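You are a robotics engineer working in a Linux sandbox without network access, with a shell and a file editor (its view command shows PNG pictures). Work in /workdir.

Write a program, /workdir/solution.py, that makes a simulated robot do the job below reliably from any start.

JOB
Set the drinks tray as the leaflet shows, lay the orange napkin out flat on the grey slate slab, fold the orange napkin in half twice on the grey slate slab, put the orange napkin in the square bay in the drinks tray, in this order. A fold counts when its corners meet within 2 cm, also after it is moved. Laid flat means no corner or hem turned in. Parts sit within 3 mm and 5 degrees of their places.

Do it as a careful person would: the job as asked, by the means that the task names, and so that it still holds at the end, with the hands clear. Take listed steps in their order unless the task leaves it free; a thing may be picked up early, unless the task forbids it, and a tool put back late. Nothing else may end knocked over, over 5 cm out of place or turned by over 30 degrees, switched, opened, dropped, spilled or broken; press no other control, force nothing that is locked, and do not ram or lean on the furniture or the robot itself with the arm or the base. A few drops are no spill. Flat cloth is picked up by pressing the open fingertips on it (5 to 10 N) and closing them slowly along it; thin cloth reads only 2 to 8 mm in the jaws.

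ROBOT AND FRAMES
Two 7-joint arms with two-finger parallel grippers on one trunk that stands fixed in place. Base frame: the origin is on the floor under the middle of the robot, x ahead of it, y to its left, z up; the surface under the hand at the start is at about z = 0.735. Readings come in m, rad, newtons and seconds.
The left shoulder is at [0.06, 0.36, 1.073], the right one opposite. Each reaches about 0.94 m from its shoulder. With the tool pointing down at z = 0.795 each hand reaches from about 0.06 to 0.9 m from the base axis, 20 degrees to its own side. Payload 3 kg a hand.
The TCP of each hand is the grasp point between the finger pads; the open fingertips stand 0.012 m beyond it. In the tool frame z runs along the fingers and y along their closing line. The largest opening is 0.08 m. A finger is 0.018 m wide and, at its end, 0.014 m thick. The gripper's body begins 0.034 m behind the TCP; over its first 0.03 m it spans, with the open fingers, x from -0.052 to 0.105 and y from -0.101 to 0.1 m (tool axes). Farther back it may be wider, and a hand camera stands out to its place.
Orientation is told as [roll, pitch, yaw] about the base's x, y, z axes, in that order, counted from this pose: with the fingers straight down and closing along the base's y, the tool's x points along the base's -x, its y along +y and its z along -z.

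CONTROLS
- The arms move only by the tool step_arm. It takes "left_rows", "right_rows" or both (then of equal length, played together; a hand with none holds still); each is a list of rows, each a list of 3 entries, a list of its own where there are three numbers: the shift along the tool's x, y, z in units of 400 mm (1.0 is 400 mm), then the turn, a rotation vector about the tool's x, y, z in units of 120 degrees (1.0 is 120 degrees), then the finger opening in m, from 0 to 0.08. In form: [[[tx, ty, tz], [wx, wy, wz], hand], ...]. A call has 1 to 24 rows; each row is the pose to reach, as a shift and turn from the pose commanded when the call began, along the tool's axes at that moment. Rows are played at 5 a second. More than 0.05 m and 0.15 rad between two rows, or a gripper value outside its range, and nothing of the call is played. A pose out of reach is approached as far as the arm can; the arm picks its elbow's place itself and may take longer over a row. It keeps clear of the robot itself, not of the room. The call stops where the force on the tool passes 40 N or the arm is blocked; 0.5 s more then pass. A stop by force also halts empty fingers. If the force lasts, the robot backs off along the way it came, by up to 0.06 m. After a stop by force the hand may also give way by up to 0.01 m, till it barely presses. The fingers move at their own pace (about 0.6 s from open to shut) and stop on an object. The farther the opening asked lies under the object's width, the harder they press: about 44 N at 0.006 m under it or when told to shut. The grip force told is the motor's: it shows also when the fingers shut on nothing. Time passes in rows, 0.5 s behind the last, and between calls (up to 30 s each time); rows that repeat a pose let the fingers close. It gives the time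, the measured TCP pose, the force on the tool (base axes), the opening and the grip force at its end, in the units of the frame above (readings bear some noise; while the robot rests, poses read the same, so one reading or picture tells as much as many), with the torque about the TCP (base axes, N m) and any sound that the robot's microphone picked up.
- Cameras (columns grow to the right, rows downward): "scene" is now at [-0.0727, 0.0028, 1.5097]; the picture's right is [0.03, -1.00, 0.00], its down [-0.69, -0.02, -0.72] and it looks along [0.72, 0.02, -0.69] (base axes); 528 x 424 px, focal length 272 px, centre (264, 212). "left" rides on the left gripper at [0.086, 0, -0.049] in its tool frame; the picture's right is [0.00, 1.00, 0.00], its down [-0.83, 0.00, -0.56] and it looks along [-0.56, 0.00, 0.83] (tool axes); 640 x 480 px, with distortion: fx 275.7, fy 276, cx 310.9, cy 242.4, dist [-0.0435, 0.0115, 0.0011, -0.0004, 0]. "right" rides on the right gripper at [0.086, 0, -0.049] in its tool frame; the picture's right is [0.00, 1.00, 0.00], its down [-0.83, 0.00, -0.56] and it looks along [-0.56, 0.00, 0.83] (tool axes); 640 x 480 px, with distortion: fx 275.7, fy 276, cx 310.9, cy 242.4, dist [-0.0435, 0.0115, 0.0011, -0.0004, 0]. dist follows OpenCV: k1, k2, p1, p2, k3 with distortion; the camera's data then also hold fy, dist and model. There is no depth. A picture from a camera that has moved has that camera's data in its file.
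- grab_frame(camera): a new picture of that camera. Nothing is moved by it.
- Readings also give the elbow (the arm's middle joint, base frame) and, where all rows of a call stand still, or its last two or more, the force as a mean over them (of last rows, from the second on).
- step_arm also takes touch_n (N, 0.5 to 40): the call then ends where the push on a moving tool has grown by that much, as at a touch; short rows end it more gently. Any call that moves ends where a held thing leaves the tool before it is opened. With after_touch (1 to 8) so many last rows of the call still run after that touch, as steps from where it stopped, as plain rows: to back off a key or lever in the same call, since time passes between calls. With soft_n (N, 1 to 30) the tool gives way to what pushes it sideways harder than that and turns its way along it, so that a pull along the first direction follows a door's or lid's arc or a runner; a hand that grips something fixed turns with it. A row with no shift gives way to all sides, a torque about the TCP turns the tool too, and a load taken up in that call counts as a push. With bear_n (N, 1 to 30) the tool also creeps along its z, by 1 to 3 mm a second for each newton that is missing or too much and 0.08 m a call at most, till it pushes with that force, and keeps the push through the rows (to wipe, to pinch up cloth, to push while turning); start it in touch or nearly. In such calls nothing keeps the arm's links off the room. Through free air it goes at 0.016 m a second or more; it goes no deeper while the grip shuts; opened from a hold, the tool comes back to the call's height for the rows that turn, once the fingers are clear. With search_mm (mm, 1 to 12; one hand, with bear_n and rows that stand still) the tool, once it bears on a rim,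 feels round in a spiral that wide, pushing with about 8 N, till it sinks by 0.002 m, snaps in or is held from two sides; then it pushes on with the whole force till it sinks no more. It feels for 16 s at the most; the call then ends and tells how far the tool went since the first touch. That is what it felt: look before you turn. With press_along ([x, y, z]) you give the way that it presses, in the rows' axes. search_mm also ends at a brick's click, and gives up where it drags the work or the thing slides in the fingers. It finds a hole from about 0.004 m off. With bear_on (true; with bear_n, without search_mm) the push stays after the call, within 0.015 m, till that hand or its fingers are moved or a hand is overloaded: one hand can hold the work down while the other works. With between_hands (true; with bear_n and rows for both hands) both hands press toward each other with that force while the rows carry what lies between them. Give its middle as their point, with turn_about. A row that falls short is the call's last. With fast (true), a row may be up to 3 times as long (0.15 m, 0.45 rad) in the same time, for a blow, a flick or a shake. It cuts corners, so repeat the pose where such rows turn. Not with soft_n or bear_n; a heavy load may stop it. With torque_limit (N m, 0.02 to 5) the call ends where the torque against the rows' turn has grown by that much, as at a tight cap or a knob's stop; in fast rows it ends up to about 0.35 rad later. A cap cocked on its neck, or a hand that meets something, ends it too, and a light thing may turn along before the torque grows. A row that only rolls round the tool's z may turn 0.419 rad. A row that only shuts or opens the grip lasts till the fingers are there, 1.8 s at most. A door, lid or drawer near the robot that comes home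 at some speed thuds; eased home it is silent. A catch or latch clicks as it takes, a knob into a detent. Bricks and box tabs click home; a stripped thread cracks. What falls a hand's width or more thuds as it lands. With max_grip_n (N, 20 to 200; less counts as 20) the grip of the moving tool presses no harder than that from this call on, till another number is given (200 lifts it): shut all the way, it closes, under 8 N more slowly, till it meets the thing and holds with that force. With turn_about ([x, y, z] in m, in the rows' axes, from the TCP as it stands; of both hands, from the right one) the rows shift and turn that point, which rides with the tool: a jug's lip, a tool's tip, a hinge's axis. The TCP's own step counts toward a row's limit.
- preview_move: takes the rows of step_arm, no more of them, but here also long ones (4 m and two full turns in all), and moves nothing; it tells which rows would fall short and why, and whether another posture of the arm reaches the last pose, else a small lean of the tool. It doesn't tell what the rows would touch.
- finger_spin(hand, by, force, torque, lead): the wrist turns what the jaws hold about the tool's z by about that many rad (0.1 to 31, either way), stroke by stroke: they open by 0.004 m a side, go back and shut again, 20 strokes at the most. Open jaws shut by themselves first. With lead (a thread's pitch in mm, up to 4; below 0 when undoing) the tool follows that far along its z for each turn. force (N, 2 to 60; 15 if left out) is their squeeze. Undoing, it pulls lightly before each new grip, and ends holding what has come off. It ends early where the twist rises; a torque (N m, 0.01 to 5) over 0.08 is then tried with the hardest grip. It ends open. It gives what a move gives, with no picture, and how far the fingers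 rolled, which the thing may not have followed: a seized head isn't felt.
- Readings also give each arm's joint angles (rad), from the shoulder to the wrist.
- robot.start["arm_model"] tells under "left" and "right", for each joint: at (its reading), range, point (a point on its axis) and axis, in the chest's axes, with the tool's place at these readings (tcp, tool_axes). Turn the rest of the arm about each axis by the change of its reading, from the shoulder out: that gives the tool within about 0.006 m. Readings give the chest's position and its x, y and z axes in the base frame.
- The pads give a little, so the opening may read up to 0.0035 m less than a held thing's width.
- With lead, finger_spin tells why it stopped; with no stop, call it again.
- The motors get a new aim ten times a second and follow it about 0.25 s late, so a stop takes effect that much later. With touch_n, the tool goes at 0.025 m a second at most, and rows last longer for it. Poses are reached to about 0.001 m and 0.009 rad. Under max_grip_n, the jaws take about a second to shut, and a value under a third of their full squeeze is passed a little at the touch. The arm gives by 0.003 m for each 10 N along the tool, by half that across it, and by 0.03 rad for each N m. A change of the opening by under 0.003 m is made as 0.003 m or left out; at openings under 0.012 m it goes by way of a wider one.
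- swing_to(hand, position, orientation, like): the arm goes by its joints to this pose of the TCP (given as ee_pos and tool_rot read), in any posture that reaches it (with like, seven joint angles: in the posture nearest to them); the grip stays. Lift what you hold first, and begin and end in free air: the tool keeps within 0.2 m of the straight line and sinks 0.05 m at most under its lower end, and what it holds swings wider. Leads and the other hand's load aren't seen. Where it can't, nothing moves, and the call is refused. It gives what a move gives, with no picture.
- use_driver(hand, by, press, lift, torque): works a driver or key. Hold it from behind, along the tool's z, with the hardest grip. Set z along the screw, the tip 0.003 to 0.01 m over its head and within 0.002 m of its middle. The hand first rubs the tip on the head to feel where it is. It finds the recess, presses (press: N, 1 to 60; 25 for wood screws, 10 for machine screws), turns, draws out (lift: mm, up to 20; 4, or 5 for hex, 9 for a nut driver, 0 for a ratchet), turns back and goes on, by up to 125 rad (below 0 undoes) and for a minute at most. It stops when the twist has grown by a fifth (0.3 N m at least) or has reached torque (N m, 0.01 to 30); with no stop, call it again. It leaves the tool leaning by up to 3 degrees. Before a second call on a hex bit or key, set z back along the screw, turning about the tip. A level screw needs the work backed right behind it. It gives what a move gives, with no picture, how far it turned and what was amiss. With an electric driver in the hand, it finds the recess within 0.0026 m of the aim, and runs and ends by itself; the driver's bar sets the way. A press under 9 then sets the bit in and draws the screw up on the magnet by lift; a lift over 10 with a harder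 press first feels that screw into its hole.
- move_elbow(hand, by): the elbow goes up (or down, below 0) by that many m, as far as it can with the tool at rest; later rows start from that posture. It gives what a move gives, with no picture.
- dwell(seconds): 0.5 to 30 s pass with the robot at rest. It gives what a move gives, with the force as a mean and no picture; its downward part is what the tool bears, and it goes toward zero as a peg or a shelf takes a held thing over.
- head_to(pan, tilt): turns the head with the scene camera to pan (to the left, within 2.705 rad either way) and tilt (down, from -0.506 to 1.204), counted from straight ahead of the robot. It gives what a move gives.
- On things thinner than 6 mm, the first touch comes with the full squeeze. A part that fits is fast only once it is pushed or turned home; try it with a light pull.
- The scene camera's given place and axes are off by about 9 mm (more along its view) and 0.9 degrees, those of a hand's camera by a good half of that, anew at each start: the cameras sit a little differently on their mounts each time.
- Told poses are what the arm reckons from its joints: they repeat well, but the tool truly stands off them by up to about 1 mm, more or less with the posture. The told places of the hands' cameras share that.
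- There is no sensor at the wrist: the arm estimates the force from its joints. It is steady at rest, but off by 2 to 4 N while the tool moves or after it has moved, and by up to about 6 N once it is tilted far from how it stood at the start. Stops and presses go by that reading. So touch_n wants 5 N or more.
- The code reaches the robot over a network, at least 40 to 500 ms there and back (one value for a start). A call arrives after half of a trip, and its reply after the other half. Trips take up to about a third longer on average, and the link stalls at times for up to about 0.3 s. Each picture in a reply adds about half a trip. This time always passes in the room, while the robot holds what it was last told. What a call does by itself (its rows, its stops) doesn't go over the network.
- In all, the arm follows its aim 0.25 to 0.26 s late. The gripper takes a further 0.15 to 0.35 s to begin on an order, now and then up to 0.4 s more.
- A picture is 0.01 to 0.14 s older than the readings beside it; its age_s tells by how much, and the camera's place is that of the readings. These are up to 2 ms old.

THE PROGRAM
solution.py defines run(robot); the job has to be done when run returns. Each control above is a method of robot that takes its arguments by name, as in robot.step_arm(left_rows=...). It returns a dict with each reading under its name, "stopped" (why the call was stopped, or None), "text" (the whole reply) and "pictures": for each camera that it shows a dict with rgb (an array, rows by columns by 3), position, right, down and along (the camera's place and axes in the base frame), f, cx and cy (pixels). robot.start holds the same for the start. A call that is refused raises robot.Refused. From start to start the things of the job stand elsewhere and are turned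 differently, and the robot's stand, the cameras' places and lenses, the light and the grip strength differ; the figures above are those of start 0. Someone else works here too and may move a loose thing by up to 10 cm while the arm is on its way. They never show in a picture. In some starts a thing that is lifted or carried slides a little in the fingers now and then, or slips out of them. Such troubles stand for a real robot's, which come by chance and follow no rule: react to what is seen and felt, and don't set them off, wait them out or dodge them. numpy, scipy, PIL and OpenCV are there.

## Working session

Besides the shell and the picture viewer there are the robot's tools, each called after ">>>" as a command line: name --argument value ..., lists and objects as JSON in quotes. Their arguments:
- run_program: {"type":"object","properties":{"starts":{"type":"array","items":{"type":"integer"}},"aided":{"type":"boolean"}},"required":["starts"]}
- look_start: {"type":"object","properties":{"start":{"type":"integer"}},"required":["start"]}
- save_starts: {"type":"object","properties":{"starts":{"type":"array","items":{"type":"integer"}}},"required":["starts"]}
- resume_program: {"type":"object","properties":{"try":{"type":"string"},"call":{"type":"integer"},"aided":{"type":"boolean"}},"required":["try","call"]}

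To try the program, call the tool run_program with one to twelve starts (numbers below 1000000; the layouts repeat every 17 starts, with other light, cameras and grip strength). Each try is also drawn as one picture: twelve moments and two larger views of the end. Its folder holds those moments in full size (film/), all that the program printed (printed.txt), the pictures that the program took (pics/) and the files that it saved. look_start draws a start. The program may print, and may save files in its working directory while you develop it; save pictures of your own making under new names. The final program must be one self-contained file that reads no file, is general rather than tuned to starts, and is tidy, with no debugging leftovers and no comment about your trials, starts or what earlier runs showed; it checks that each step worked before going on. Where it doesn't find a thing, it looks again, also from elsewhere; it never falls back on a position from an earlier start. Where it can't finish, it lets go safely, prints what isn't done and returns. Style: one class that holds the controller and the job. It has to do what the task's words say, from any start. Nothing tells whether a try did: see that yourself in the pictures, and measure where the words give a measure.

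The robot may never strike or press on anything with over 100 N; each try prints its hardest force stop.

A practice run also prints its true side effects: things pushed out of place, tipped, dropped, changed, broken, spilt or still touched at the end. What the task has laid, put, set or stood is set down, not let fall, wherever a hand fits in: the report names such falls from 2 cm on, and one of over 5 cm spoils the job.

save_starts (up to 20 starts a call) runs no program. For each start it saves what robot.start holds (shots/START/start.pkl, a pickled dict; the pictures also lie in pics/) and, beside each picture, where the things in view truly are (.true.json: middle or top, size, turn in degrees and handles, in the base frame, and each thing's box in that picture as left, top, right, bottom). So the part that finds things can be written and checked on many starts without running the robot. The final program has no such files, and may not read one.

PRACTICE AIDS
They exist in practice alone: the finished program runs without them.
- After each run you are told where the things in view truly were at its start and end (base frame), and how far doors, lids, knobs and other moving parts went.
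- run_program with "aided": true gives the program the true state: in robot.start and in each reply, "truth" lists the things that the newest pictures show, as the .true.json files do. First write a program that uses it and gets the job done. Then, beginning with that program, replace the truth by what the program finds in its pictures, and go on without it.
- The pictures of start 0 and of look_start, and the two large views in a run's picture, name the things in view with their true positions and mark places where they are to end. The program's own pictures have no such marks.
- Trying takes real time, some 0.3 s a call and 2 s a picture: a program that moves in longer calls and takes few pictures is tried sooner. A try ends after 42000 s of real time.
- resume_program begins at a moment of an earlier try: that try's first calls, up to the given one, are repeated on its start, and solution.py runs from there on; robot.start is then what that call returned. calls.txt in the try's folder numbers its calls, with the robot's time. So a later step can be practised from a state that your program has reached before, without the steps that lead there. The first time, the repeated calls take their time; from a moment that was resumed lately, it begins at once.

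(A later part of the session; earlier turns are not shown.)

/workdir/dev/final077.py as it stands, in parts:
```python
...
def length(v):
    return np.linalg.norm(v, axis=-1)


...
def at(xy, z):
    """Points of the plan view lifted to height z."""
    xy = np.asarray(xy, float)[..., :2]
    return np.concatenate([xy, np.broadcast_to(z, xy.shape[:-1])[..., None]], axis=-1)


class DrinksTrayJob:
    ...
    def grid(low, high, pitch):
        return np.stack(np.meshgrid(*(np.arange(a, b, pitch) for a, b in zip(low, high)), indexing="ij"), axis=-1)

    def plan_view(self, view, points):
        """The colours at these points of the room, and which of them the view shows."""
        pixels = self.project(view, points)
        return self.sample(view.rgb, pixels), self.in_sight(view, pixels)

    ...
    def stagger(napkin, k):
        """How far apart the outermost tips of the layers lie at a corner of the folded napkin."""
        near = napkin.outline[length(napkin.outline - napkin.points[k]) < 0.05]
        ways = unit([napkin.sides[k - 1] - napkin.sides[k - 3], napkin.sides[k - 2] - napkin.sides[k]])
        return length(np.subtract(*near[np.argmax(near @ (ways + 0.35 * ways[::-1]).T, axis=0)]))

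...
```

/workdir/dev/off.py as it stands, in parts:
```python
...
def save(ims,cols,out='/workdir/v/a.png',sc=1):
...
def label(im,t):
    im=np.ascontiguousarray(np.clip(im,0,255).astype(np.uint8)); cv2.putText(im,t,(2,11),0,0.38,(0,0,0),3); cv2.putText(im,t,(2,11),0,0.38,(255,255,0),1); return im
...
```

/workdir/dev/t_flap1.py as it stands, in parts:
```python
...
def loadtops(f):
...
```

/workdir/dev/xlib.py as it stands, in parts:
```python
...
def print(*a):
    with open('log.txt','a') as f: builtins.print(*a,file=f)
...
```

```bash
cd /workdir
cat dev/p9_fold.py; sed -n 85,125p dev/p0_head.py
```

```text
    # ------------------------------------------- folding and stowing the napkin

    @staticmethod
    def tip_pose(hand, spot, height, tilt, apart=0.0, turn=0.0):
        """The pose with the fingertips here, the jaws closing fore and aft, and the fingers tilted to point ahead."""
        axes = rotation(turn * UP) @ rotation([0.0, -tilt, 0.0]) @ attitude(ABREAST[hand], -apart)
        return at(spot, TABLE + height) - FINGER[0][0] * axes[:, 2], axes

    def folding_pose(self, hand, spot, height, apart, turn=0.0):
        """The pose as upright and as near to this height as the reach and the room allow, and its tilt."""
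        tilts = np.arange(0.0, 0.9, 0.02)
        positions, axes = map(np.array, zip(*(self.tip_pose(hand, spot, height + 0.015 * tilt, tilt, apart, turn) for tilt in tilts)))
        positions[:, 2] = np.maximum(positions[:, 2], TABLE + 0.006 - (axes[:, 2] @ HAND_CORNERS.T).min(axis=1))
        room = self.clearance(hand, positions, axes, 0.02, self.obstacles())
        best = np.argmax(5 * np.minimum(room, 0.005) + np.minimum(self.spare_reach(hand, positions, axes), 0.003))
        return self.within_reach(hand, positions[best], axes[best]), tilts[best]

    def slide_out(self, napkin, lane, overhang):
        """Draw the near hem out over the table's edge; gives its two corners."""
        self.draw_hem(napkin, NEAR, np.array([self.edge - overhang, lane]))
        depths, napkin = length(napkin.sides[[0, 2]]), self.survey_napkin()
        ends = napkin.outline[napkin.outline[:, 0] < self.edge + 0.045, 1]
        hems = napkin.points[[1, 2], 0] - depths
        self.note((hems, self.edge))
        if len(ends) < 4 or np.abs(hems - self.edge + overhang).max() > 0.012:
            raise Mishap("the napkin's hem does not lie along the table's edge")
        hems = (hems + self.edge - overhang) / 2
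        return {"right": np.array([hems[0], ends.min() + 0.002]), "left": np.array([hems[1], ends.max() - 0.003])}

    def scoop(self, lanes, strokes, apart):
        """Raise a finger of each hand under the overhanging hem and close on it, which takes all layers.

        Then each hand in turn strokes the hem out to its corner while the other one holds it.
        """
        crowded = np.ptp(list(lanes.values())) < 0.15

        def pose(hand, back, height, aside, opening=0.08):
            lean = apart[hand] + 10 * crowded * max(-aside, 0.0)
            ahead, up = (-back, height) + opening / 2 * heading(SCOOP_TILT) + FINGER[0][1] * lean * across(heading(SCOOP_TILT))
            return self.tip_pose(hand, (self.edge + ahead, lanes[hand] + SIDE[hand] * aside), up, SCOOP_TILT, lean)

        def close(hand, asides, openings):
            path = [(*pose(hand, 0.002, 0.005, aside, w), max(w - 0.004, min(openings))) for aside, w in np.broadcast(asides, openings)]
            self.play({hand: path}, max_grip_n=20)
            if not min(openings):
                self.play({hand: path[-1:]})
                self.pinching.add(hand)
                self.check_pinches()

        self.make_room_for(next(iter(lanes)))
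        for hand in lanes:
            position, axes = pose(hand, 0.05, 0.13, 0.05)
            upright = position + 0.06 * UP, attitude(ABREAST[hand])
            if not self.swing_arm(hand, *upright, EDGE_POSTURES[hand][0]):
                self.travel(hand, *upright)
                self.swing_arm(hand, *upright, EDGE_POSTURES[hand][0])
            self.swing_arm(hand, position, axes, EDGE_POSTURES[hand][1])
            self.through(hand, [pose(hand, 0.045, height, 0.05) for height in (0.06, -0.027)], 0.08, 0.025)
        for hand in reversed(lanes):
            for stops, step in ((((0.045, -0.027),), 0.02), (((0.002, -0.027), (0.002, -0.027), (0.002, 0.004)), 0.006)):
                self.through(hand, [pose(hand, *stop, -strokes[hand]) for stop in stops], step=step)
                self.check_arrival(hand, pose(hand, *stops[-1], -strokes[hand])[0])
            close(hand, -strokes[hand], np.linspace(0.08, 0.008 if self.pinching else 0.0, 20))
        for hand in [hand for hand in lanes if strokes[hand]]:
            if hand in self.pinching:
                close(hand, -strokes[hand], [0.008])
            close(hand, np.arange(-strokes[hand], 0.001, 0.005), [0.008])
            close(hand, 0.0, [0.004, 0.0])
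        self.rel('shut')
        if max(self.width(hand) for hand in lanes) > CROSSWISE:
            raise Mishap("the hem stands crosswise in the jaws")

    def take_hem(self, napkin, lane, insets, strokes, apart):
        """Get the near hem into the hands, each so far in from the corner named for it; gives the corners and the hands' lanes."""
        depth = length(napkin.sides[0])
        for overhang in OVERHANGS:
            try:
                corners = self.slide_out(napkin, lane, overhang)
                lanes = {hand: corners[side][1] - SIDE[side] * inset for hand, (side, inset) in insets.items()}
                self.scoop(lanes, strokes, apart)
                return corners, lanes
            except Mishap as mishap:
                self.note(mishap)
                self.release(insets)
                self.draw_hem(self.survey_napkin(), FAR, np.array([self.slab[0, 0] + 0.015 + depth, lane]))
                napkin = self.survey_napkin()
                if abs(length(napkin.sides[[0, 2]]) - depth).max() > 0.012:
                    break
        raise Mishap("the hands do not get hold of the napkin's hem")

    def far_corner(self, hand, point):
        """The corner near this point where the far hem of the lying half meets its side."""
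        napkin = self.see_napkin(self.look(hand), TABLE + 0.004)
        ahead, out = ((napkin.outline - point) * (1, SIDE[hand])).T if napkin else np.zeros((2, 0))
        side = out[(np.abs(ahead + 0.04) < 0.018) & (np.abs(out) < 0.045)]
        end = ahead[(np.abs(out - np.median(side) + 0.035) < 0.025) & (np.abs(ahead) < 0.045)] if len(side) else []
        if len(end) < 5:
            raise Mishap("the napkin has not followed the hands")
        return point + (np.median(end), SIDE[hand] * np.median(side))

    def folding_lane(self, width):
        """Where the middle of a napkin this wide has to lie for the right hand to fold it most upright."""
        lanes = np.arange(self.slab[0, 1] + 0.02 + width / 2, self.slab[1, 1] - 0.012 - width / 2, 0.007)
        return min(lanes, key=lambda lane: 0.1 * abs(lane - self.stage[1]) + sum(
            self.folding_pose("right", (self.slab[0, 0] + ahead, lane - width / 2 + 0.013), 0.009, 0.24)[1] for ahead in (0.115, 0.125, 0.145)))

    def fold(self, napkin, width, strokes, apart, allowance, thickest=CROSSWISE):
        """Take the near corners over to the far ones."""
        lane = self.folding_lane(width)
        corners, lanes = self.take_hem(napkin, lane, {hand: (hand, INSET) for hand in HANDS}, strokes, apart)
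        if max(self.width(hand) for hand in HANDS) > thickest:
            self.release(HANDS)
            raise Mishap("the hem is doubled over in the jaws")
        spare = {hand: self.edge - corners[hand][0] + 0.006 for hand in HANDS}

        def go(spots, stops, step, turn=0.0):
            routes = {hand: [self.folding_pose(hand, spot + ahead * heading(turn), height, apart[hand], turn)[0] for ahead, height in stops]
                      for hand, spot in spots.items()}
            self.together(routes, step)

        far, shift = self.slab[0, 0] + 0.008 + NAPKIN / 2, lane - width / 2 - corners["right"][1]
        spots = {hand: np.array([far - NAPKIN + spare[hand], lanes[hand] + shift]) for hand in HANDS}
        go(spots, ((0.055, 0.025), (0.0, 0.025), (0.04, 0.074), (0.111, 0.103)), 0.012)
        self.check_pinches()
        goals = {hand: self.far_corner(hand, np.array([far, corners[hand][1] + shift])) for hand in HANDS}
        self.rel('apex', [])
        line = unit(goals["left"] - goals["right"])
        spots = {hand: goals[hand] - SIDE[hand] * INSET * line + spare[hand] * across(line) + allowance[hand] for hand in HANDS}
        go(spots, ((-0.05, 0.063), (-0.02, 0.03), (0.0, RELEASE_HEIGHT)), 0.008, bearing(-across(line)))
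        self.rel('down')
        self.play({hand: [(*self.pose(hand), 0.02)] * 3 for hand in HANDS})
        self.pinching.clear()
        go(spots, [(ahead, RELEASE_HEIGHT) for ahead in (0.01, 0.02, 0.03)] + [(0.02, 0.06)], 0.008, bearing(-across(line)))
        layers = 2 * NAPKIN / width
        stops = (-0.045, 0.016), (-0.022, 0.014), *[(-0.005, 0.002 + LAYER * layers)] * 2, (0.0, 0.04)
        self.stroke("left", (goals["left"] + goals["right"]) / 2, HEMS[FAR], stops, 0.07)
        for hand in HANDS[:1] if width < NAPKIN else HANDS:
            self.wipe_corner("left", goals[hand], 0.6 * SIDE[hand], layers)
        return self.check_folded(self.survey_napkin(), width)

    def check_folded(self, napkin, width):
        """A layer that sticks out or is turned in shows in the outline's size or shape, or as an edge within it."""
        excess = length(napkin.sides[:3]) - (NAPKIN / 2, width, NAPKIN / 2)
        frame = napkin.points.astype(np.float32)
        bulge = max(abs(cv2.pointPolygonTest(frame, point.tolist(), True)) for point in napkin.outline)
        stagger = max(self.stagger(napkin, k) for k in range(4))
        self.note((excess, round(bulge, 4), round(stagger, 4)))
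        if excess.max() > 0.017 or excess.min() < -0.02 or bulge > 0.016 or stagger > 0.0198:
            raise Mishap("the napkin's corners do not meet")
        if not napkin.smooth:
            raise Mishap("a hem of the napkin lies turned back")
        return napkin

    def turn_napkin(self, napkin, turn, goal):
        """Press on the folded napkin's middle, turn it, and slide it to lie square at the goal."""
        place = np.array([goal[0], self.stage[1]])
        for _ in range(4):
            middle, askew = napkin.points.mean(axis=0), bearing(across(napkin.sides[3] - napkin.sides[1]) + napkin.sides[0] - napkin.sides[2])
            if not turn and abs(askew) < 0.15 and length(middle - goal) < 0.02:
                return napkin
            self.drag(middle, place, askew + np.pi / 2 * (length(napkin.sides[0]) > 0.2), turn - askew, 0.08)
            napkin, place, turn = self.survey_napkin(), goal, 0.0
        raise Mishap("the napkin does not follow the fingers")

    def find_bay(self, hand):
        """The middle of the bay, for which the tray is looked for anew if it has been moved."""
        if not self.tray_stays(self.look_down(hand, self.on_tray(BAY_MIDDLE)), 0.7):
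            self.find_tray(hand)
        return self.on_tray(BAY_MIDDLE)

    def stow(self, napkin):
        """Take the folded napkin by its four hems, near the corners, and lay it in the bay."""
        hand = "left" if self.on_tray(BAY_MIDDLE)[1] > self.tray[1] else "right"
        bay, turn = self.find_bay(hand), wrap(self.tray[2] + np.pi / 2, np.pi)
        lane = min(self.stage[1], self.shoulder[hand][1] + 0.655)
        napkin = self.turn_napkin(napkin, np.pi, np.array([self.slab[0, 0] + 0.09, lane]))
        corners, lanes = self.take_hem(napkin, lane, {hand: ("right", 0.045)}, {hand: 0.0}, {hand: 0.0})
        lane = lanes[hand]
        middle = bay + (lane - (corners["left"][1] + corners["right"][1]) / 2) * across(heading(turn))

        def over_bay(ahead, height, tilt=SCOOP_TILT):
            return self.within_reach(hand, *self.tip_pose(hand, middle + ahead * heading(turn), height, tilt, 0.0, turn))

        for route, step in (([self.tip_pose(hand, (self.edge + 0.06, lane), 0.14, SCOOP_TILT)], 0.012),
                            ([self.tip_pose(hand, (self.edge + 0.07, middle[1]), 0.15, SCOOP_TILT), over_bay(0.05, 0.155), over_bay(0.075, 0.14)], 0.02),
                            ([over_bay(0.04, 0.112), over_bay(-0.005, 0.075), over_bay(-0.046, 0.027, 0.5)], 0.01)):
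            self.through(hand, route, step=step)
            self.rel('stow', ['scene', hand])
            self.check_pinches()
            self.check_arrival(hand, route[-1][0])
        self.fingers(hand, [0.02] * 3)
        self.pinching.clear()
        self.through(hand, [over_bay(-0.086, 0.067, 0.5)], step=0.008)
        napkin = self.check_stowed(hand, self.find_bay(hand))
        self.wipe_corner(hand, napkin.points[0], bearing(napkin.points[0] - napkin.points[2]), 4)
        self.check_stowed(hand, self.on_tray(BAY_MIDDLE))

    def check_stowed(self, hand, bay):
        napkin = self.see_round(hand, bay)
        if not napkin or not self.in_bay(napkin.outline, -0.004).all():
            raise Mishap("the napkin does not lie within the bay")
        return self.check_folded(napkin, NAPKIN / 2)

    # ------------------------------------------------------------------ the job

    def serve_napkin(self):
        """Spread, fold and stow the napkin, beginning anew if a step spoils it."""
        self.find_slab()
        limits = itertools.cycle((DOUBLED, DOUBLED, CROSSWISE))
        while self.state["time_s"] < PATIENCE:
            try:
                folded, self.steps_done = self.steps_done > 1, 1
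                napkin = self.spread_napkin(folded)
                self.steps_done = 2
                napkin = self.fold(napkin, **FIRST_FOLD, thickest=next(limits))
                napkin = self.turn_napkin(napkin, np.pi / 2, np.array([self.slab[0, 0] + 0.15, self.folding_lane(NAPKIN / 2)]))
                napkin = self.fold(napkin, **SECOND_FOLD)
                self.steps_done = 3
                self.stow(napkin)
                return
            except Mishap as mishap:
                self.note(mishap)
                self.put_down()
        raise Unfinished("the napkin does not stay folded")

    def free_hands(self):
        """Lower what the hands hold till it touches, let go of it and bring them clear."""
        if self.pinching:
            self.put_down()
        for hand in HANDS:
            if self.held[hand]:
                part = self.carried(hand)
                for spot in self.halfway_spots(part, 0.04)[:1]:
                    self.bring(hand, self.pose(hand)[0] + spot - part.foot + 0.04 * UP, self.pose(hand)[1])
                self.move(hand, at(self.pose(hand)[0], TABLE), step=0.005, touch_n=6)
                self.let_go(hand, self.carried(hand))
        for hand in sorted(HANDS, key=lambda hand: -self.pose(hand)[0][0]):
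            self.park(hand)

    def run(self):
        try:
            self.set_tray()
            self.serve_napkin()
        except (Unfinished, self.robot.Refused) as trouble:
            print(f"Not done: {', '.join(STEPS[self.steps_done:])} ({trouble})")
        finally:
            with contextlib.suppress(self.robot.Refused):
                self.free_hands()
         "right": ((0.66, -0.02, 0.98, 0.0, 0.15), (0.64, -0.28, 0.98, 0.0, 0.15), (0.74, -0.18, 0.98, 1.57, 0.1),
                   (0.73, -0.04, 0.94, 3.14, 0.45), (0.59, -0.27, 0.95, 3.14, 0.45), (0.79, -0.3, 0.96, 3.14, 0.5))}
# Close looks at the empty tray, which pin down how each camera sits on its hand.
CLOSE_LOOKS = {"left": ((0.72, 0.08, 0.835, -1.4, 0.0), (0.75, 0.04, 0.835, -0.3, -0.15)),
               "right": ((0.74, -0.06, 0.835, 1.4, 0.0), (0.75, -0.02, 0.835, 0.3, -0.15))}
PITCHES, YAWS = np.radians(np.arange(-140, 141, 2.5)), np.radians(np.arange(-180, 180, 7.5))

NAPKIN, LAYER = 0.26, 0.0016
# The slab's depth, and that of the strip of table top in front of it.
SLAB_DEPTH, TABLE_MARGIN = 0.36, 0.0295
# The height of the TCP with the fingertips on flat cloth, and the leans tried for that.
ON_CLOTH, LEANS = 0.0135, sorted(np.arange(-0.6, 0.61, 0.03), key=abs)
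# The yaws at which the hands work side by side, with their cameras on the outside.
ABREAST = {"left": -np.pi / 2, "right": np.pi / 2}
# The outward directions of the right, far, left and near hem.
HEMS = np.array([(0.0, -1.0), (1.0, 0.0), (0.0, 1.0), (-1.0, 0.0)])
RIGHT, FAR, LEFT, NEAR = range(4)
# How far a hem is slid out over the table's edge, try by try, and the tilt at which a finger gets under it there.
OVERHANGS, SCOOP_TILT = (0.02, 0.027, 0.02), 0.65
# How far from a corner the fingers take the hem.
INSET = 0.014
# How high the fingertips are when they leave a folded-over hem; lower down they would crease it.
RELEASE_HEIGHT = 0.025
# What the jaws read at least on cloth, on a single hem that is doubled over, and on hems that stand crosswise.
THINNEST, DOUBLED, CROSSWISE = 0.0004, 0.00205, 0.007
# For each fold: the hem's length and, for each hand, how far it strokes out to its corner, how far it
# leans away from the other, and how far off it puts the hem down to allow for the way that settles.
FIRST_FOLD = dict(width=NAPKIN, strokes={"left": 0.03, "right": 0.03}, apart={"left": 0.0, "right": 0.24},
                  allowance={"left": (0.002, 0.003), "right": (-0.003, -0.004)})
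SECOND_FOLD = dict(width=NAPKIN / 2, strokes={"left": 0.025, "right": 0.0}, apart={"left": 0.12, "right": 0.24},
                   allowance={"left": (-0.001, 0.001), "right": (-0.003, 0.002)})


class Unfinished(Exception):
    """A step of the job could not be done."""


class Mishap(Exception):
    """A move with the napkin went otherwise than planned."""
```

```bash
cd /workdir; for s in 246 248; do ls runs/077_start$s/pics | grep png | tail -22 | tr '\n' ' '; echo; tail -75 runs/077_start$s/calls.txt | cut -c1-110 | grep -n "grab_frame" | tr '\n' ';' | cut -c1-1500; echo; done; cat dev/un.py; cat dev/t_tight.py; cat dev/t_flap0.py
```

```text
320_scene.png 325_left.png 332_left.png 339_left.png 348_left.png 355_left.png 363_left.png 386_left.png 387_right.png 407_left.png 416_left.png 423_left.png 431_left.png 450_left.png 451_right.png 467_left.png 469_left.png 478_left.png 486_left.png 505_left.png 507_left.png 512_left.png 
15:400 866.2 s grab_frame;16:401 866.4 s grab_frame;31:416 924.1 s grab_frame;33:418 927.6 s grab_frame;42:427 950.0 s grab_frame;49:434 965.9 s grab_frame;67:452 1023.6 s grab_frame;69:454 1025.5 s grab_frame;74:459 1046.4 s grab_frame;

364_left.png 371_left.png 379_left.png 387_left.png 395_left.png 402_left.png 409_left.png 433_left.png 434_right.png 453_left.png 462_left.png 469_left.png 476_left.png 495_left.png 496_right.png 513_left.png 515_left.png 524_left.png 531_left.png 550_left.png 552_left.png 558_left.png 
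15:444 997.7 s grab_frame;16:445 997.9 s grab_frame;31:460 1063.6 s grab_frame;33:462 1067.1 s grab_frame;42:471 1089.4 s grab_frame;49:478 1105.5 s grab_frame;67:496 1162.5 s grab_frame;69:498 1164.3 s grab_frame;74:503 1186.0 s grab_frame;

# rebuild the job's state from the pictures of an unaided run
exec(open('/workdir/dev/off.py').read())
import json
from PIL import Image
def files(r): return sorted([f for f in glob.glob(f'/workdir/runs/{r}/pics/*.json') if 'true' not in f],key=lambda f:int(os.path.basename(f).split('_')[0]))
def num(f): return int(os.path.basename(f).split('_')[0])
def uview(j,f,gap=0.08):
    d=json.load(open(f)); d['rgb']=np.array(Image.open(f[:-5]+'.png').convert('RGB')); cam=f[:-5].split('_')[-1]
    if cam in HANDS:
        y,dn,al=(np.array(d[k]) for k in('right','down','along')); A=Rotation.from_matrix(np.column_stack([-0.56*al-0.83*dn,y,0.83*al-0.56*dn])).as_matrix()
        j.state[cam+'_ee_pos']=np.array(d['position'])-A@EYE; j.state[cam+'_tool_rot']=Rotation.from_matrix(A@FINGERS_DOWN).as_euler('xyz'); j.state[cam+'_width']=gap
    v=j.view_of(cam,d); v.raw=d['rgb']; v.n=num(f); return v
def pick(j,r,ns,gap=0.08): return [uview(j,f,gap) for f in files(r) if num(f) in ns]
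def first(r):
    j=job(); F=[f for f in files(r) if num(f)>0]
    j.tray=j.spot_tray([uview(j,f'/workdir/runs/{r}/pics/000_scene.json')])
    L=[uview(j,f) for f in F[:7]]; assert j.locate_tray(L)
    R=[uview(j,f) for f in F[7:15]]; assert j.locate_tray(R)
    vs=L[2:]+R[2:]; j.find_leaflet(vs); j.find_heap(vs); return j,vs
def call_of(r,n):
    g=[int(l.split()[0]) for l in open(f'/workdir/runs/{r}/calls.txt') if 'grab_frame' in l]; return g[[num(f) for f in files(r) if num(f)>0].index(n)]
def setup(r):
    j=job(); j.__dict__.update(pickle.load(open(f'/workdir/runs/{r}/state.pk','rb'))); return j
def one(j,r,n,gap=0.08): return pick(j,r,[n],gap)[0]
def tilt(p): return round(float(np.degrees(np.arccos(p.axis[2]))),1)
exec(open('/workdir/dev/t_flap1.py').read().split("if __name__")[0])
for f in sorted(glob.glob('/workdir/dev/tops/*.pk')):
    j,res=loadtops(f); r=os.path.basename(f)[-6:-3]
    q=[x for x in res if x[2].share<0.34]
    line=r+': '
    prev=None
    for k,v,n,h in q:
        frame=n.points.astype(np.float32)
        bulge=max(abs(cv2.pointPolygonTest(frame,p.tolist(),True)) for p in n.outline)
        ex=(length(n.sides)-0.13)*1e3
        first=prev is None or (k=='top' and prev=='bay')
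        if first or k=='bay':
            line+=f"\n   {k} {v.n} ex {np.round(ex).astype(int)} bu {bulge*1e3:.0f} st {[int(round(j.stagger(n,i)*1e3)) for i in range(4)]} sh {n.share:.3f}"
        prev=k
    print(line.replace(': \n  ',''),flush=True)
# collect the folded napkin's top views of unaided runs
exec(open('/workdir/dev/un.py').read())
for r in sys.argv[1:]:
    try:
        j,vs=first(r)
    except Exception as e:
        print(r,'fail',e); continue
    out=[]; 
    for f in files(r):
        d=json.load(open(f)); cam=f[:-5].split('_')[-1]
        top=cam=='left' and abs(d['position'][2]-TABLE-0.33)<0.004 and d['along'][2]<-0.97
        bay=cam!='scene' and abs(d['position'][2]-TABLE-0.26)<0.004 and d['along'][2]<-0.9
        if top:
            v=uview(j,f)
            if j.slab is None:
                j.slab=j.see_slab(v)
                if j.slab is not None:
                    tray_end = j.on_tray(TRAY_HALF * np.array([(1, 1), (1, -1), (-1, 1), (-1, -1)]))[:, 1].max()
                    j.lanes = np.array([max(tray_end + 0.02, j.slab[0, 1]), j.slab[1, 1]]); j.stage = np.array([j.slab[:, 0].mean(), j.lanes.mean()])
                    beside = j.grid((j.slab[0, 0], j.slab[1, 1] + 0.028), j.slab[1] + (0.05, 0.2), 0.015).reshape(-1, 2)
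                    j.heap = np.concatenate([at(beside, TABLE + 0.01), at(beside, TABLE + 0.03), at(beside + (0, 0.07), TABLE + 0.05)])
                continue
            n=j.see_napkin(v)
            if n and (n.share>0.97 or (len(n.corners)>=4 and np.ptp(length(n.sides)[[0,2]])<0.03 and (abs(n.share-.5)<.06 or abs(n.share-.26)<.05))): out.append(('top',v))
        elif bay and j.slab is not None: out.append(('bay',uview(j,f)))
    j.parts=j.goals()
    st={k:getattr(j,k) for k in ('mount','white','tray','parts','leaflet','heap','slab','stage','lanes')}
    pickle.dump(st,open(f'/workdir/runs/{r}/state.pk','wb'))
    for k,v in out: v.rgb=None; v.free=np.packbits(v.free)
    pickle.dump((st,out),open(f'/workdir/dev/tops/{r}.pk','wb'))
    print(r,[(k,v.n) for k,v in out],flush=True)
```

```bash
cd /workdir; python3 dev/t_flap0.py 077_start246 077_start248 077_start238 077_start244 2>&1 | cut -c1-400; cat dev/t_flap1.py | head -30; grep -n "def stagger" -A42 dev/p7_clothvision.py; grep -n "def wipe_corner" -B22 -A16 dev/p8_cloth.py
```

```text
077_start246 [('top', 339), ('top', 355), ('top', 407), ('top', 416), ('top', 423), ('top', 431), ('top', 467), ('bay', 469), ('top', 478), ('top', 486), ('bay', 505), ('bay', 507), ('bay', 512)]
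077_start248 [('top', 343), ('top', 351), ('top', 358), ('top', 364), ('top', 379), ('top', 402), ('top', 453), ('top', 462), ('top', 469), ('top', 476), ('top', 513), ('bay', 515), ('top', 524), ('top', 531), ('bay', 550), ('bay', 552), ('bay', 558)]
077_start238 [('top', 367), ('top', 383), ('top', 434), ('top', 443), ('top', 450), ('top', 457), ('top', 493), ('bay', 497), ('top', 507), ('top', 514), ('top', 522), ('bay', 540), ('bay', 542), ('bay', 547)]
077_start244 [('top', 425), ('top', 441), ('top', 491), ('top', 500), ('top', 507), ('top', 514), ('top', 550), ('top', 555), ('top', 611), ('top', 619), ('top', 633), ('top', 640), ('top', 655), ('top', 662), ('top', 700), ('top', 708), ('top', 722), ('top', 729), ('top', 744), ('top', 793), ('top', 800), ('top', 807), ('top', 815), ('top', 850), ('top', 855), ('top', 1047), ('top', 1049), ('top'
exec(open('/workdir/dev/un.py').read())
def loadtops(f):
    st,out=pickle.load(open(f,'rb')); j=job(); j.__dict__.update(st); res=[]
    for k,v in out:
        v.rgb=cv2.GaussianBlur(np.asarray(v.raw,np.float32),(0,0),0.6); v.free=np.unpackbits(v.free)[:480*640].reshape(480,640)
        if k=='top': n=j.see_napkin(v); h=TABLE+0.002
        else:
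            m=j.on_tray(BAY_MIDDLE); h=j.on_cloth(m)[2]-0.008
            n=j.see_napkin(v,h,(np.maximum(m-0.15,(j.edge+0.004,-np.inf)),m+0.15))
            if n and not j.in_bay(n.centre): n=None
        if n: res.append((k,v,n,h))
    return j,res
def inner(j,v,n,h,depth=0.016):
    low,high=n.outline.min(0)-0.005,n.outline.max(0)+0.005
    g=j.grid(low,high,0.001); col,seen=j.plan_view(v,at(g,h))
    m=np.zeros(g.shape[:2],np.uint8); cv2.fillPoly(m,[np.round((n.outline-low)/0.001).astype(np.int32)[:,::-1]],1)
    d=ndimage.distance_transform_edt(m)*0.001
    L=j.tones(v,col)[2]
    G=ndimage.gaussian_gradient_magnitude(L,1.2)
    return col,G,d
if __name__=='__main__':
    ims=[]; rows=[]
    for f in sorted(glob.glob('/workdir/dev/tops/*.pk')):
        j,res=loadtops(f); r=os.path.basename(f)[-6:-3]
        q=[x for x in res if x[0]=='top' and x[2].share<0.33][:1]+[x for x in res if x[0]=='bay'][-1:]+[x for x in res if x[0]=='top' and 0.4<x[2].share<0.6][:1]
        for k,v,n,h in q:
            col,G,d=inner(j,v,n,h)
            s=[int(((G>t)&(d>dd)).sum()) for dd in (0.016,0.02) for t in (0.012,0.02,0.03)]
            print(r,k,v.n,round(n.share,2),s,round(float(np.median(G[d>0.016])),4))
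            if n.share<0.33: ims+= [label(col[::-1,::-1],r+k),np.dstack([G*5000*(d>0.016),G*5000,G*5000*(d>0.016)])[::-1,::-1]]
118:    def stagger(napkin, k):
119-        """How far apart the outermost tips of the layers lie at a corner of the folded napkin."""
120-        near = napkin.outline[length(napkin.outline - napkin.points[k]) < 0.05]
121-        ways = unit([napkin.sides[k - 1] - napkin.sides[k - 3], napkin.sides[k - 2] - napkin.sides[k]])
122-        return length(np.subtract(*near[np.argmax(near @ (ways + 0.35 * ways[::-1]).T, axis=0)]))
123-
124-    def hanging_share(self):
125-        """How much of the napkin's face the head sees hanging between the hands."""
126-        view, (x, right, top), left = self.look("scene"), self.pose("right")[0], self.pose("left")[0][1]
127-        places = np.insert(self.grid((right - 0.05, top - 0.3), (left + 0.05, top), 0.004), 0, x, axis=-1)
128-        return self.largest(self.tones(view, self.plan_view(view, places)[0])[0] > 0.56).sum() * (0.004 / NAPKIN) ** 2
129-
130-    @staticmethod
131-    def depth_in(napkin, point):
132-        return cv2.pointPolygonTest(napkin.outline.astype(np.float32), point.tolist(), True)
331-    def draw_hem(self, napkin, k, goal):
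332-        """Slide the napkin by one hem till that lies square with its middle at the goal."""
333-        side = unit(napkin.sides[k])
334-        starts = np.linspace(napkin.points[k] + napkin.sides[k] / 2 + 0.035 * across(side), napkin.centre, 8)
335-        start = max(starts, key=lambda point: min(0.012, *(self.depth_in(napkin, point + off * side) for off in (-0.04, 0.04))))
336-        turn = np.clip(wrap(bearing(across(HEMS[k])) - bearing(side)), -0.5, 0.5)
337-        self.drag(start, goal - 0.035 * HEMS[k] + start - starts[0], bearing(across(side)), turn)
338-
339-    def stroke(self, hand, spot, way, stops, opening):
340-        """Pass the fingertips over the cloth through stops of (distance from the spot along this way, height), if there is room."""
341-        axes = self.footing(hand, spot + stops[-1][0] * way, self.either_way(hand, spot, bearing(way)), opening)
342-        if axes is None:
343-            return False
344-        lowest = self.ground(spot) + np.abs(axes[2, [2, 0]]) @ FINGER[0][:2]
345-        path = np.array([at(spot + ahead * way, lowest + up) for ahead, up in stops])
346-        if self.clearance(hand, path, np.tile(axes, (len(path), 1, 1)), opening, self.obstacles()).min() < 0.004:
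347-            return False
348-        self.make_room_for(hand)
349-        self.hover(hand, path[0], axes, opening, path[0, 2] - TABLE + 0.03)
350-        self.through(hand, [(position, axes) for position in path], step=0.008)
351-        return True
352-
353:    def wipe_corner(self, hand, corner, outward, layers):
354-        """Stroke outwards over a corner, along a hem where room is short, and press it flat."""
355-        stops = np.array([(-0.06, 0.016), (-0.05, 0.005), (0.01, 0.004), *[(0.019, 0.001)] * 5, (0.025, 0.04)]) + (0.0, LAYER * (layers - 1))
356-        for turn, inset in ((0.0, 0.03), (0.45, 0.027), (-0.45, 0.027), (0.8, 0.025), (-0.8, 0.025), (0.0, 0.045)):
357-            if self.stroke(hand, corner - inset * heading(outward), heading(outward + turn), stops, 0.004):
358-                return
359-
360:    def wipe_corners(self, napkin):
361-        """Wipe the corners that do not show whole."""
362-        frame = cv2.boxPoints(cv2.minAreaRect(napkin.outline.astype(np.float32))).astype(float)
363-        for point in napkin.points[~napkin.whole]:
364-            corner = frame[length(frame - point).argmin()]
365-            self.wipe_corner("left", corner, bearing(corner - frame.mean(axis=0)), 1)
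366-
367-    def turn_over_edge(self, napkin, quarters):
368-        """Turn the open napkin and slide it out over the table's edge, which opens tucked corners as it is drawn back."""
369-        askew = bearing(napkin.sides[0] - napkin.sides[2])
370-        self.drag(napkin.points.mean(axis=0), np.array([self.edge + 0.075, self.stage[1] + 0.01]), askew, quarters * np.pi / 2 - askew, 0.08)
371-        self.creased_hem = (self.creased_hem + quarters) % 4
372-
373-    def lies_flat(self, napkin):
374-        """Whether the napkin shows its full size on the slab; the far end of the creased hem may keep a dent."""
375-        on_slab = np.all((napkin.points > self.slab[0]) & (napkin.points < self.slab[1]))
376-        whole = np.delete(napkin.whole, 1) if self.creased_hem == RIGHT else napkin.whole
```

```bash
cd /workdir; cat > dev/t_show.py <<'E'
exec(open('/workdir/dev/t_flap1.py').read().split("if __name__")[0])
ims=[]
for r in sys.argv[1:]:
    j,res=loadtops(f'/workdir/dev/tops/{r}.pk')
    q=[x for x in res if x[2].share<0.62][-10:]
    for k,v,n,h in q:
        c=n.points.mean(0); s=0.15 if n.share>0.4 else 0.085
        g=j.grid(c-s,c+s,s/170); col,seen=j.plan_view(v,at(g,h))
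        ex=np.round(length(n.sides)*1e3).astype(int)
        print(r,k,v.n,ex,[int(round(j.stagger(n,i)*1e3)) for i in range(4)],round(n.share,3))
        ims.append(label(cv2.resize(col[::-1,::-1],(340,340)),f'{r[-3:]} {k} {v.n}'))
    while len(ims)%5: ims.append(np.zeros((340,340,3)))
rows=[np.hstack([np.asarray(i,np.float32) for i in ims[k:k+5]]) for k in range(0,len(ims),5)]
Image.fromarray(np.clip(np.vstack(rows),0,255).astype(np.uint8)).save('/workdir/v/a.png')
E
python3 dev/t_show.py 077_start246 077_start248 2>&1 | tail -30
```

```text
077_start246 top 407 [125 266 137 271] [6, 4, 4, 6] 0.54
077_start246 top 416 [268 126 265 135] [4, 6, 2, 4] 0.531
077_start246 top 423 [272 122 260 136] [4, 0, 6, 6] 0.531
077_start246 top 431 [244 122 240 132] [0, 9, 2, 4] 0.479
077_start246 top 467 [130 134 135 138] [3, 6, 4, 10] 0.284
077_start246 top 478 [129 139 134 132] [15, 12, 4, 4] 0.285
077_start246 top 486 [105 138 110 132] [2, 12, 6, 4] 0.23
077_start246 bay 505 [135 137 131 126] [2, 2, 4, 6] 0.271
077_start246 bay 507 [134 137 131 128] [2, 2, 4, 6] 0.272
077_start246 bay 512 [134 136 131 128] [2, 2, 4, 4] 0.272
077_start248 top 453 [130 260 137 273] [6, 4, 16, 4] 0.555
077_start248 top 462 [272 129 264 134] [4, 6, 4, 18] 0.547
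077_start248 top 469 [278 129 260 136] [2, 2, 4, 16] 0.55
077_start248 top 476 [248 130 242 133] [2, 6, 4, 2] 0.499
077_start248 top 513 [137 133 134 138] [3, 6, 4, 10] 0.292
077_start248 top 524 [132 135 133 131] [18, 8, 6, 4] 0.292
077_start248 top 531 [107 134 104 137] [2, 6, 8, 2] 0.23
077_start248 bay 550 [131 133 138 125] [13, 6, 4, 13] 0.275
077_start248 bay 552 [130 133 138 126] [13, 4, 2, 13] 0.275
077_start248 bay 558 [129 134 138 125] [4, 6, 4, 15] 0.276
```

View /workdir/v/a.png

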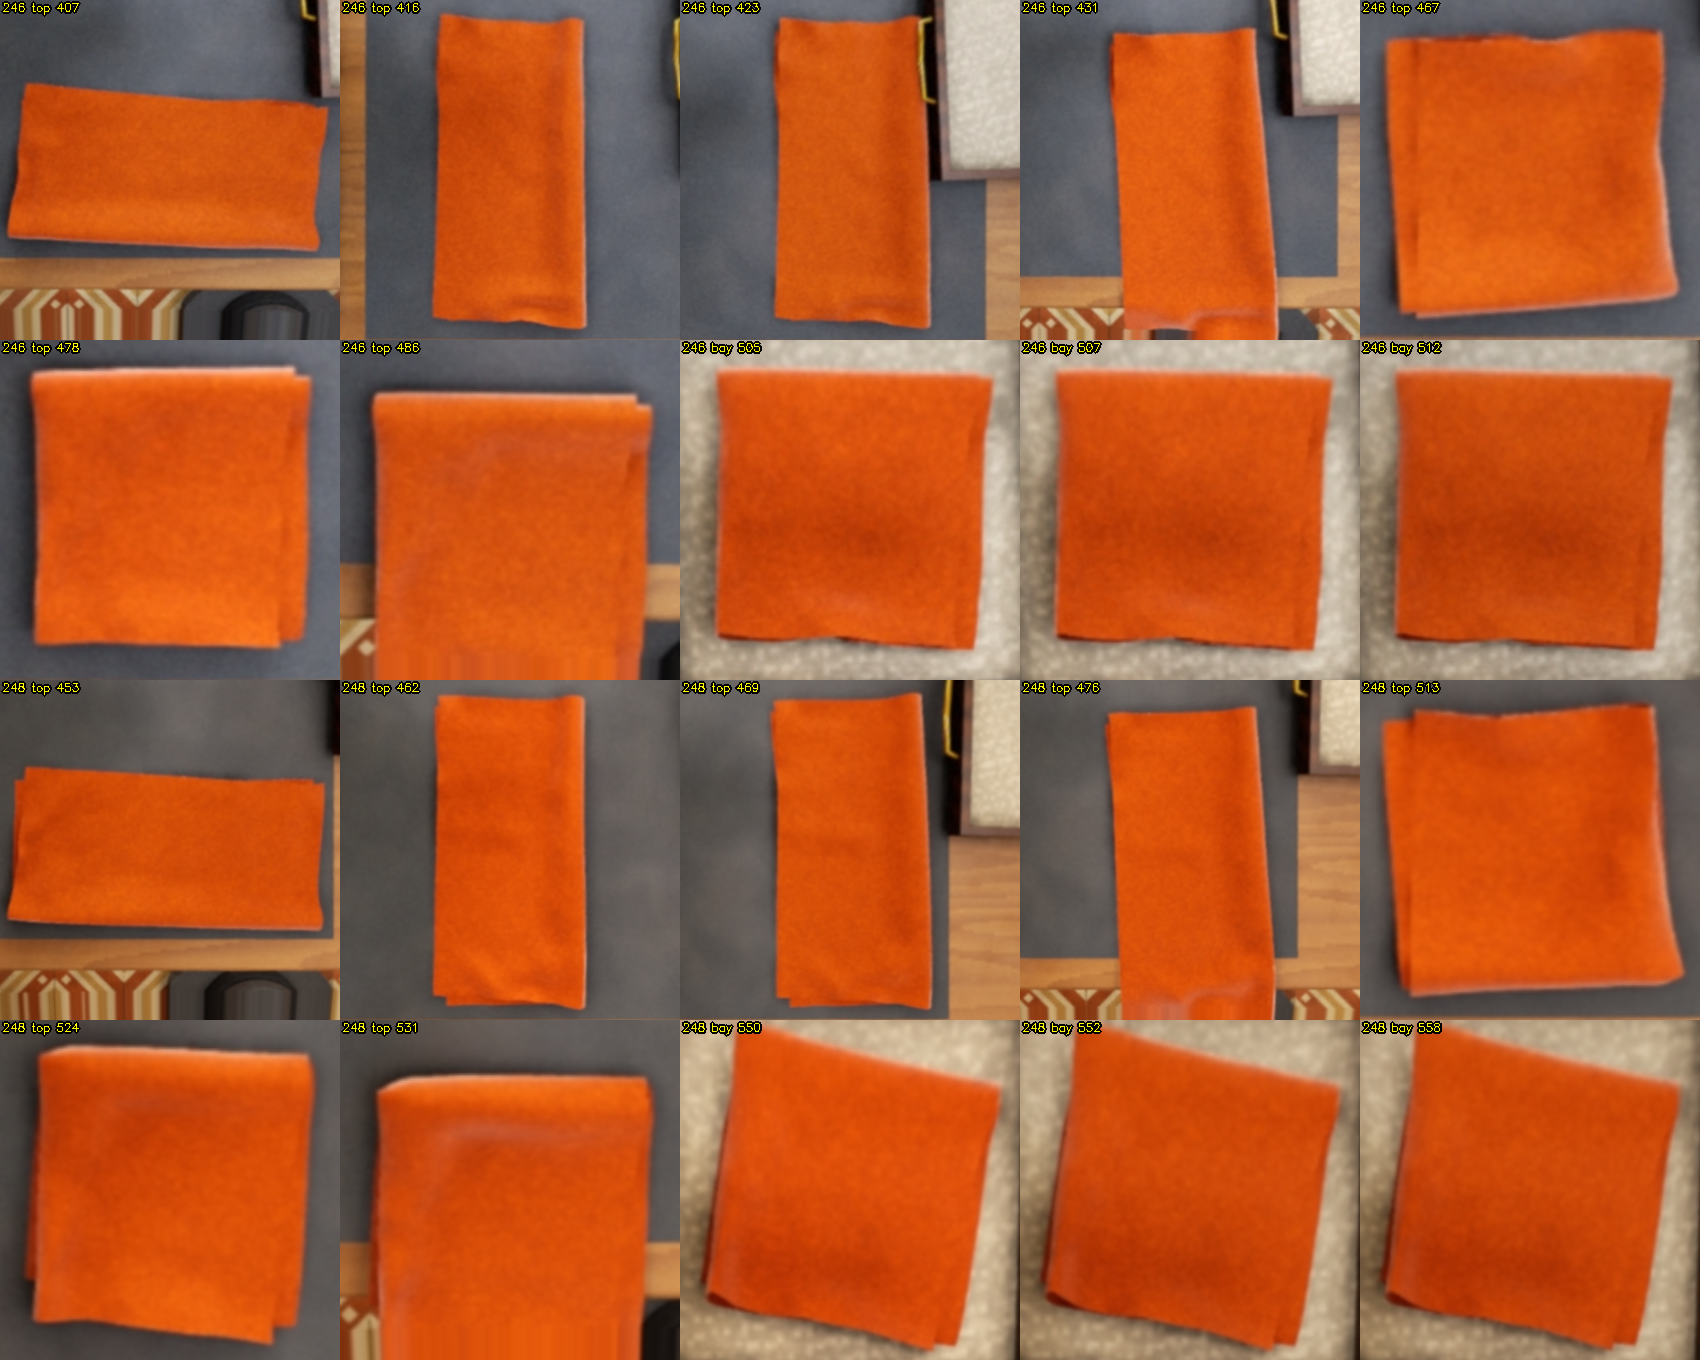

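```bash
cd /workdir; (python3 dev/t_flap0.py 077_start239 077_start240 077_start241 077_start242 > /tmp/a.txt 2>&1 &) ; python3 dev/t_flap0.py 077_start243 077_start245 077_start247 077_start249 > /tmp/b.txt 2>&1; sleep 5
cat > dev/t_fstat.py <<'E'
exec(open('/workdir/dev/t_flap1.py').read().split("if __name__")[0])
for f in sorted(glob.glob('/workdir/dev/tops/'+sys.argv[1]+'*.pk')):
    j,res=loadtops(f); r=os.path.basename(f)[-6:-3]
    prev=1.0; line=f'{r} edge {j.edge:.4f} slab {np.round(j.slab.ravel(),3)}'
    for k,v,n,h in res:
        if k=='top' and n.share<prev*0.7:
            line+=f"\n     {v.n} sides {np.round(length(n.sides)*1e3).astype(int)} st {[int(round(j.stagger(n,i)*1e3)) for i in range(4)]} pts {np.round(n.points.ravel(),3).tolist()}"
        if k=='top': prev=n.share
    print(line,flush=True)
E
python3 dev/t_fstat.py 077 2>&1 | cut -c1-200; grep -n "def edge" -B1 -A4 dev/p*.py; grep -n "def see_slab" -A28 dev/p7_clothvision.py
```

```text
238 edge 0.5105 slab [0.54  0.147 0.898 0.477]
     434 sides [133 265 135 265] st [4, 4, 2, 6] pts [0.555, 0.201, 0.688, 0.201, 0.686, 0.466, 0.551, 0.466]
     493 sides [133 135 135 137] st [4, 4, 4, 6] pts [0.556, 0.206, 0.689, 0.207, 0.693, 0.341, 0.558, 0.342]
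239 edge 0.5090 slab [0.538 0.149 0.898 0.479]
     521 sides [150 133 134  98] st [51, 20, 39, 6] pts [0.57, 0.215, 0.719, 0.204, 0.703, 0.337, 0.571, 0.313]
     683 sides [134 263 131 273] st [6, 4, 4, 4] pts [0.551, 0.164, 0.686, 0.171, 0.683, 0.434, 0.551, 0.437]
     741 sides [132 137 128 134] st [4, 4, 4, 12] pts [0.553, 0.192, 0.685, 0.182, 0.694, 0.319, 0.565, 0.326]
240 edge 0.5110 slab [0.54  0.099 0.9   0.431]
     435 sides [133 263 132 267] st [4, 2, 4, 4] pts [0.556, 0.113, 0.689, 0.11, 0.691, 0.373, 0.559, 0.38]
     487 sides [136 129 136 138] st [4, 2, 6, 8] pts [0.562, 0.192, 0.698, 0.204, 0.691, 0.333, 0.554, 0.33]
241 edge 0.5105 slab [0.54  0.147 0.898 0.477]
     485 sides [129 263 133 265] st [4, 2, 4, 4] pts [0.552, 0.169, 0.68, 0.169, 0.686, 0.432, 0.553, 0.434]
     544 sides [134 133 131 139] st [4, 4, 4, 6] pts [0.554, 0.162, 0.687, 0.182, 0.674, 0.314, 0.543, 0.3]
242 edge 0.5085 slab [0.538 0.146 0.896 0.478]
     539 sides [131 267 131 269] st [4, 2, 8, 4] pts [0.548, 0.17, 0.679, 0.167, 0.68, 0.434, 0.549, 0.439]
     598 sides [131 133 134 137] st [6, 6, 10, 6] pts [0.548, 0.172, 0.679, 0.177, 0.679, 0.309, 0.546, 0.309]
243 edge 0.5090 slab [0.538 0.147 0.896 0.477]
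     602 sides [136 246 138 273] st [4, 30, 13, 4] pts [0.56, 0.188, 0.694, 0.206, 0.69, 0.453, 0.552, 0.461]
     836 sides [129 269 124 270] st [6, 6, 2, 8] pts [0.551, 0.195, 0.68, 0.195, 0.685, 0.464, 0.562, 0.465]
     1131 sides [132 265 130 272] st [4, 10, 2, 6] pts [0.553, 0.193, 0.684, 0.202, 0.682, 0.467, 0.553, 0.466]
     1188 sides [134 133 143 135] st [3, 0, 2, 6] pts [0.561, 0.213, 0.695, 0.221, 0.695, 0.354, 0.553, 0.348]
244 edge 0.5120 slab [0.541 0.198 0.9   0.528]
     491 sides [136 263 138 273] st [3, 4, 4, 6] pts [0.554, 0.221, 0.689, 0.23, 0.691, 0.493, 0.553, 0.494]
     550 sides [137 140 135 136] st [5, 4, 2, 6] pts [0.579, 0.224, 0.714, 0.246, 0.696, 0.384, 0.563, 0.36]
     793 sides [130 267 136 269] st [6, 2, 4, 4] pts [0.556, 0.233, 0.686, 0.224, 0.697, 0.49, 0.562, 0.502]
     850 sides [135 127 137 138] st [5, 19, 6, 6] pts [0.568, 0.234, 0.701, 0.254, 0.694, 0.381, 0.558, 0.371]
     1151 sides [130 269 132 263] st [6, 4, 4, 4] pts [0.554, 0.229, 0.684, 0.227, 0.685, 0.496, 0.553, 0.492]
     1207 sides [132 133 139 135] st [4, 6, 2, 8] pts [0.556, 0.226, 0.688, 0.231, 0.693, 0.364, 0.555, 0.36]
245 edge 0.5090 slab [0.538 0.095 0.898 0.427]
     319 sides [160 140 139  86] st [53, 2, 57, 4] pts [0.58, 0.217, 0.727, 0.153, 0.734, 0.292, 0.595, 0.301]
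     444 sides [130 269 132 267] st [6, 2, 6, 4] pts [0.552, 0.144, 0.682, 0.14, 0.681, 0.409, 0.549, 0.411]
     503 sides [131 134 132 137] st [4, 4, 8, 4] pts [0.549, 0.166, 0.68, 0.165, 0.686, 0.299, 0.554, 0.302]
246 edge 0.5105 slab [0.54  0.146 0.898 0.478]
     407 sides [125 266 137 271] st [6, 4, 4, 6] pts [0.547, 0.19, 0.672, 0.18, 0.695, 0.445, 0.559, 0.46]
     467 sides [130 134 135 138] st [3, 6, 4, 10] pts [0.563, 0.213, 0.693, 0.223, 0.688, 0.357, 0.554, 0.35]
247 edge 0.5100 slab [0.539 0.145 0.898 0.475]
     536 sides [131 257 137 272] st [6, 15, 4, 4] pts [0.552, 0.184, 0.683, 0.19, 0.689, 0.447, 0.552, 0.455]
     594 sides [136 135 131 136] st [4, 4, 4, 6] pts [0.551, 0.214, 0.687, 0.211, 0.692, 0.345, 0.561, 0.35]
248 edge 0.5105 slab [0.54  0.149 0.898 0.479]
     453 sides [130 260 137 273] st [6, 4, 16, 4] pts [0.549, 0.16, 0.679, 0.158, 0.693, 0.418, 0.557, 0.433]
     513 sides [137 133 134 138] st [3, 6, 4, 10] pts [0.56, 0.178, 0.696, 0.192, 0.689, 0.325, 0.555, 0.316]
249 edge 0.5100 slab [0.539 0.146 0.898 0.478]
     406 sides [130 265 133 271] st [6, 11, 4, 4] pts [0.55, 0.159, 0.68, 0.158, 0.687, 0.423, 0.554, 0.43]
     465 sides [135 135 133 137] st [6, 4, 6, 6] pts [0.554, 0.179, 0.689, 0.174, 0.695, 0.309, 0.563, 0.315]
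dev/p2_camera.py-75-
dev/p2_camera.py:76:    def edge_strength(self, view, pixels, normals, offsets, rising=False):
dev/p2_camera.py-77-        """How sharply the colour changes along each normal; where rising is set, only getting brighter counts."""
dev/p2_camera.py-78-        probes = pixels[:, None] + offsets[:, None] * normals[:, None]
dev/p2_camera.py-79-        profile = sum(self.sample(view.rgb, probes + k * across(normals)[:, None]) for k in (-1, 0, 1)) / 3
dev/p2_camera.py-80-        slope = 2 * ndimage.gaussian_filter1d(profile, 1.1, axis=1, order=1, mode="nearest")
--
dev/p7_clothvision.py-33-    @property
dev/p7_clothvision.py:34:    def edge(self):
dev/p7_clothvision.py-35-        """How far ahead the table begins."""
dev/p7_clothvision.py-36-        return self.slab[0, 0] - TABLE_MARGIN
dev/p7_clothvision.py-37-
dev/p7_clothvision.py-38-    @staticmethod
4:    def see_slab(self, view):
5-        """The slab's low and high corner: the grey patch, with the napkin on it, left of the tray."""
6-        places = self.grid((0.45, self.tray[1]), (1.0, self.tray[1] + 0.7), 0.002)
7-        colours, seen = self.plan_view(view, at(places, TABLE))
8-        red, yellow, light = self.tones(view, colours)
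9-        grey = seen & (red > -0.25) & (red + yellow < 0.08) & (light < -0.2)
10-        grey = places[self.largest(ndimage.binary_opening(grey, np.ones((5, 5))))]
11-        low, high = np.sort(grey, axis=0)[[40, -40]] if len(grey) > 5000 else np.zeros((2, 2))
12-        if np.any(high - low < NAPKIN + 0.02):
13-            return None
14-        border = self.grid(low + (-0.012, 0.03), (low[0] + 0.012, high[1] - 0.03), 0.0005)
15-        slope = ndimage.gaussian_filter(self.plan_view(view, at(border, TABLE))[0], (1.5, 4, 0), order=(1, 0, 0))
16-        low[0] = np.median(border[length(slope).argmax(axis=0), 0, 0])
17-        return np.array([low, (min(high[0], low[0] + SLAB_DEPTH), high[1])])
18-
19-    def find_slab(self):
20-        """Find the slab, the lanes on it that the tray leaves free, and what to keep clear of beside it."""
21-        for aside in (0.37, 0.3, 0.44):
22-            self.slab = self.see_slab(self.view_from_above(np.array([0.69, self.tray[1] + aside])))
23-            if self.slab is not None:
24-                break
25-        else:
26-            raise Unfinished("the slab is not found")
27-        tray_end = self.on_tray(TRAY_HALF * np.array([(1, 1), (1, -1), (-1, 1), (-1, -1)]))[:, 1].max()
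28-        self.lanes = np.array([max(tray_end + 0.02, self.slab[0, 1]), self.slab[1, 1]])
29-        self.stage = np.array([self.slab[:, 0].mean(), self.lanes.mean()])
30-        beside = self.grid((self.slab[0, 0], self.slab[1, 1] + 0.028), self.slab[1] + (0.05, 0.2), 0.015).reshape(-1, 2)
31-        self.heap = np.concatenate([at(beside, TABLE + 0.01), at(beside, TABLE + 0.03), at(beside + (0, 0.07), TABLE + 0.05)])
32-
```

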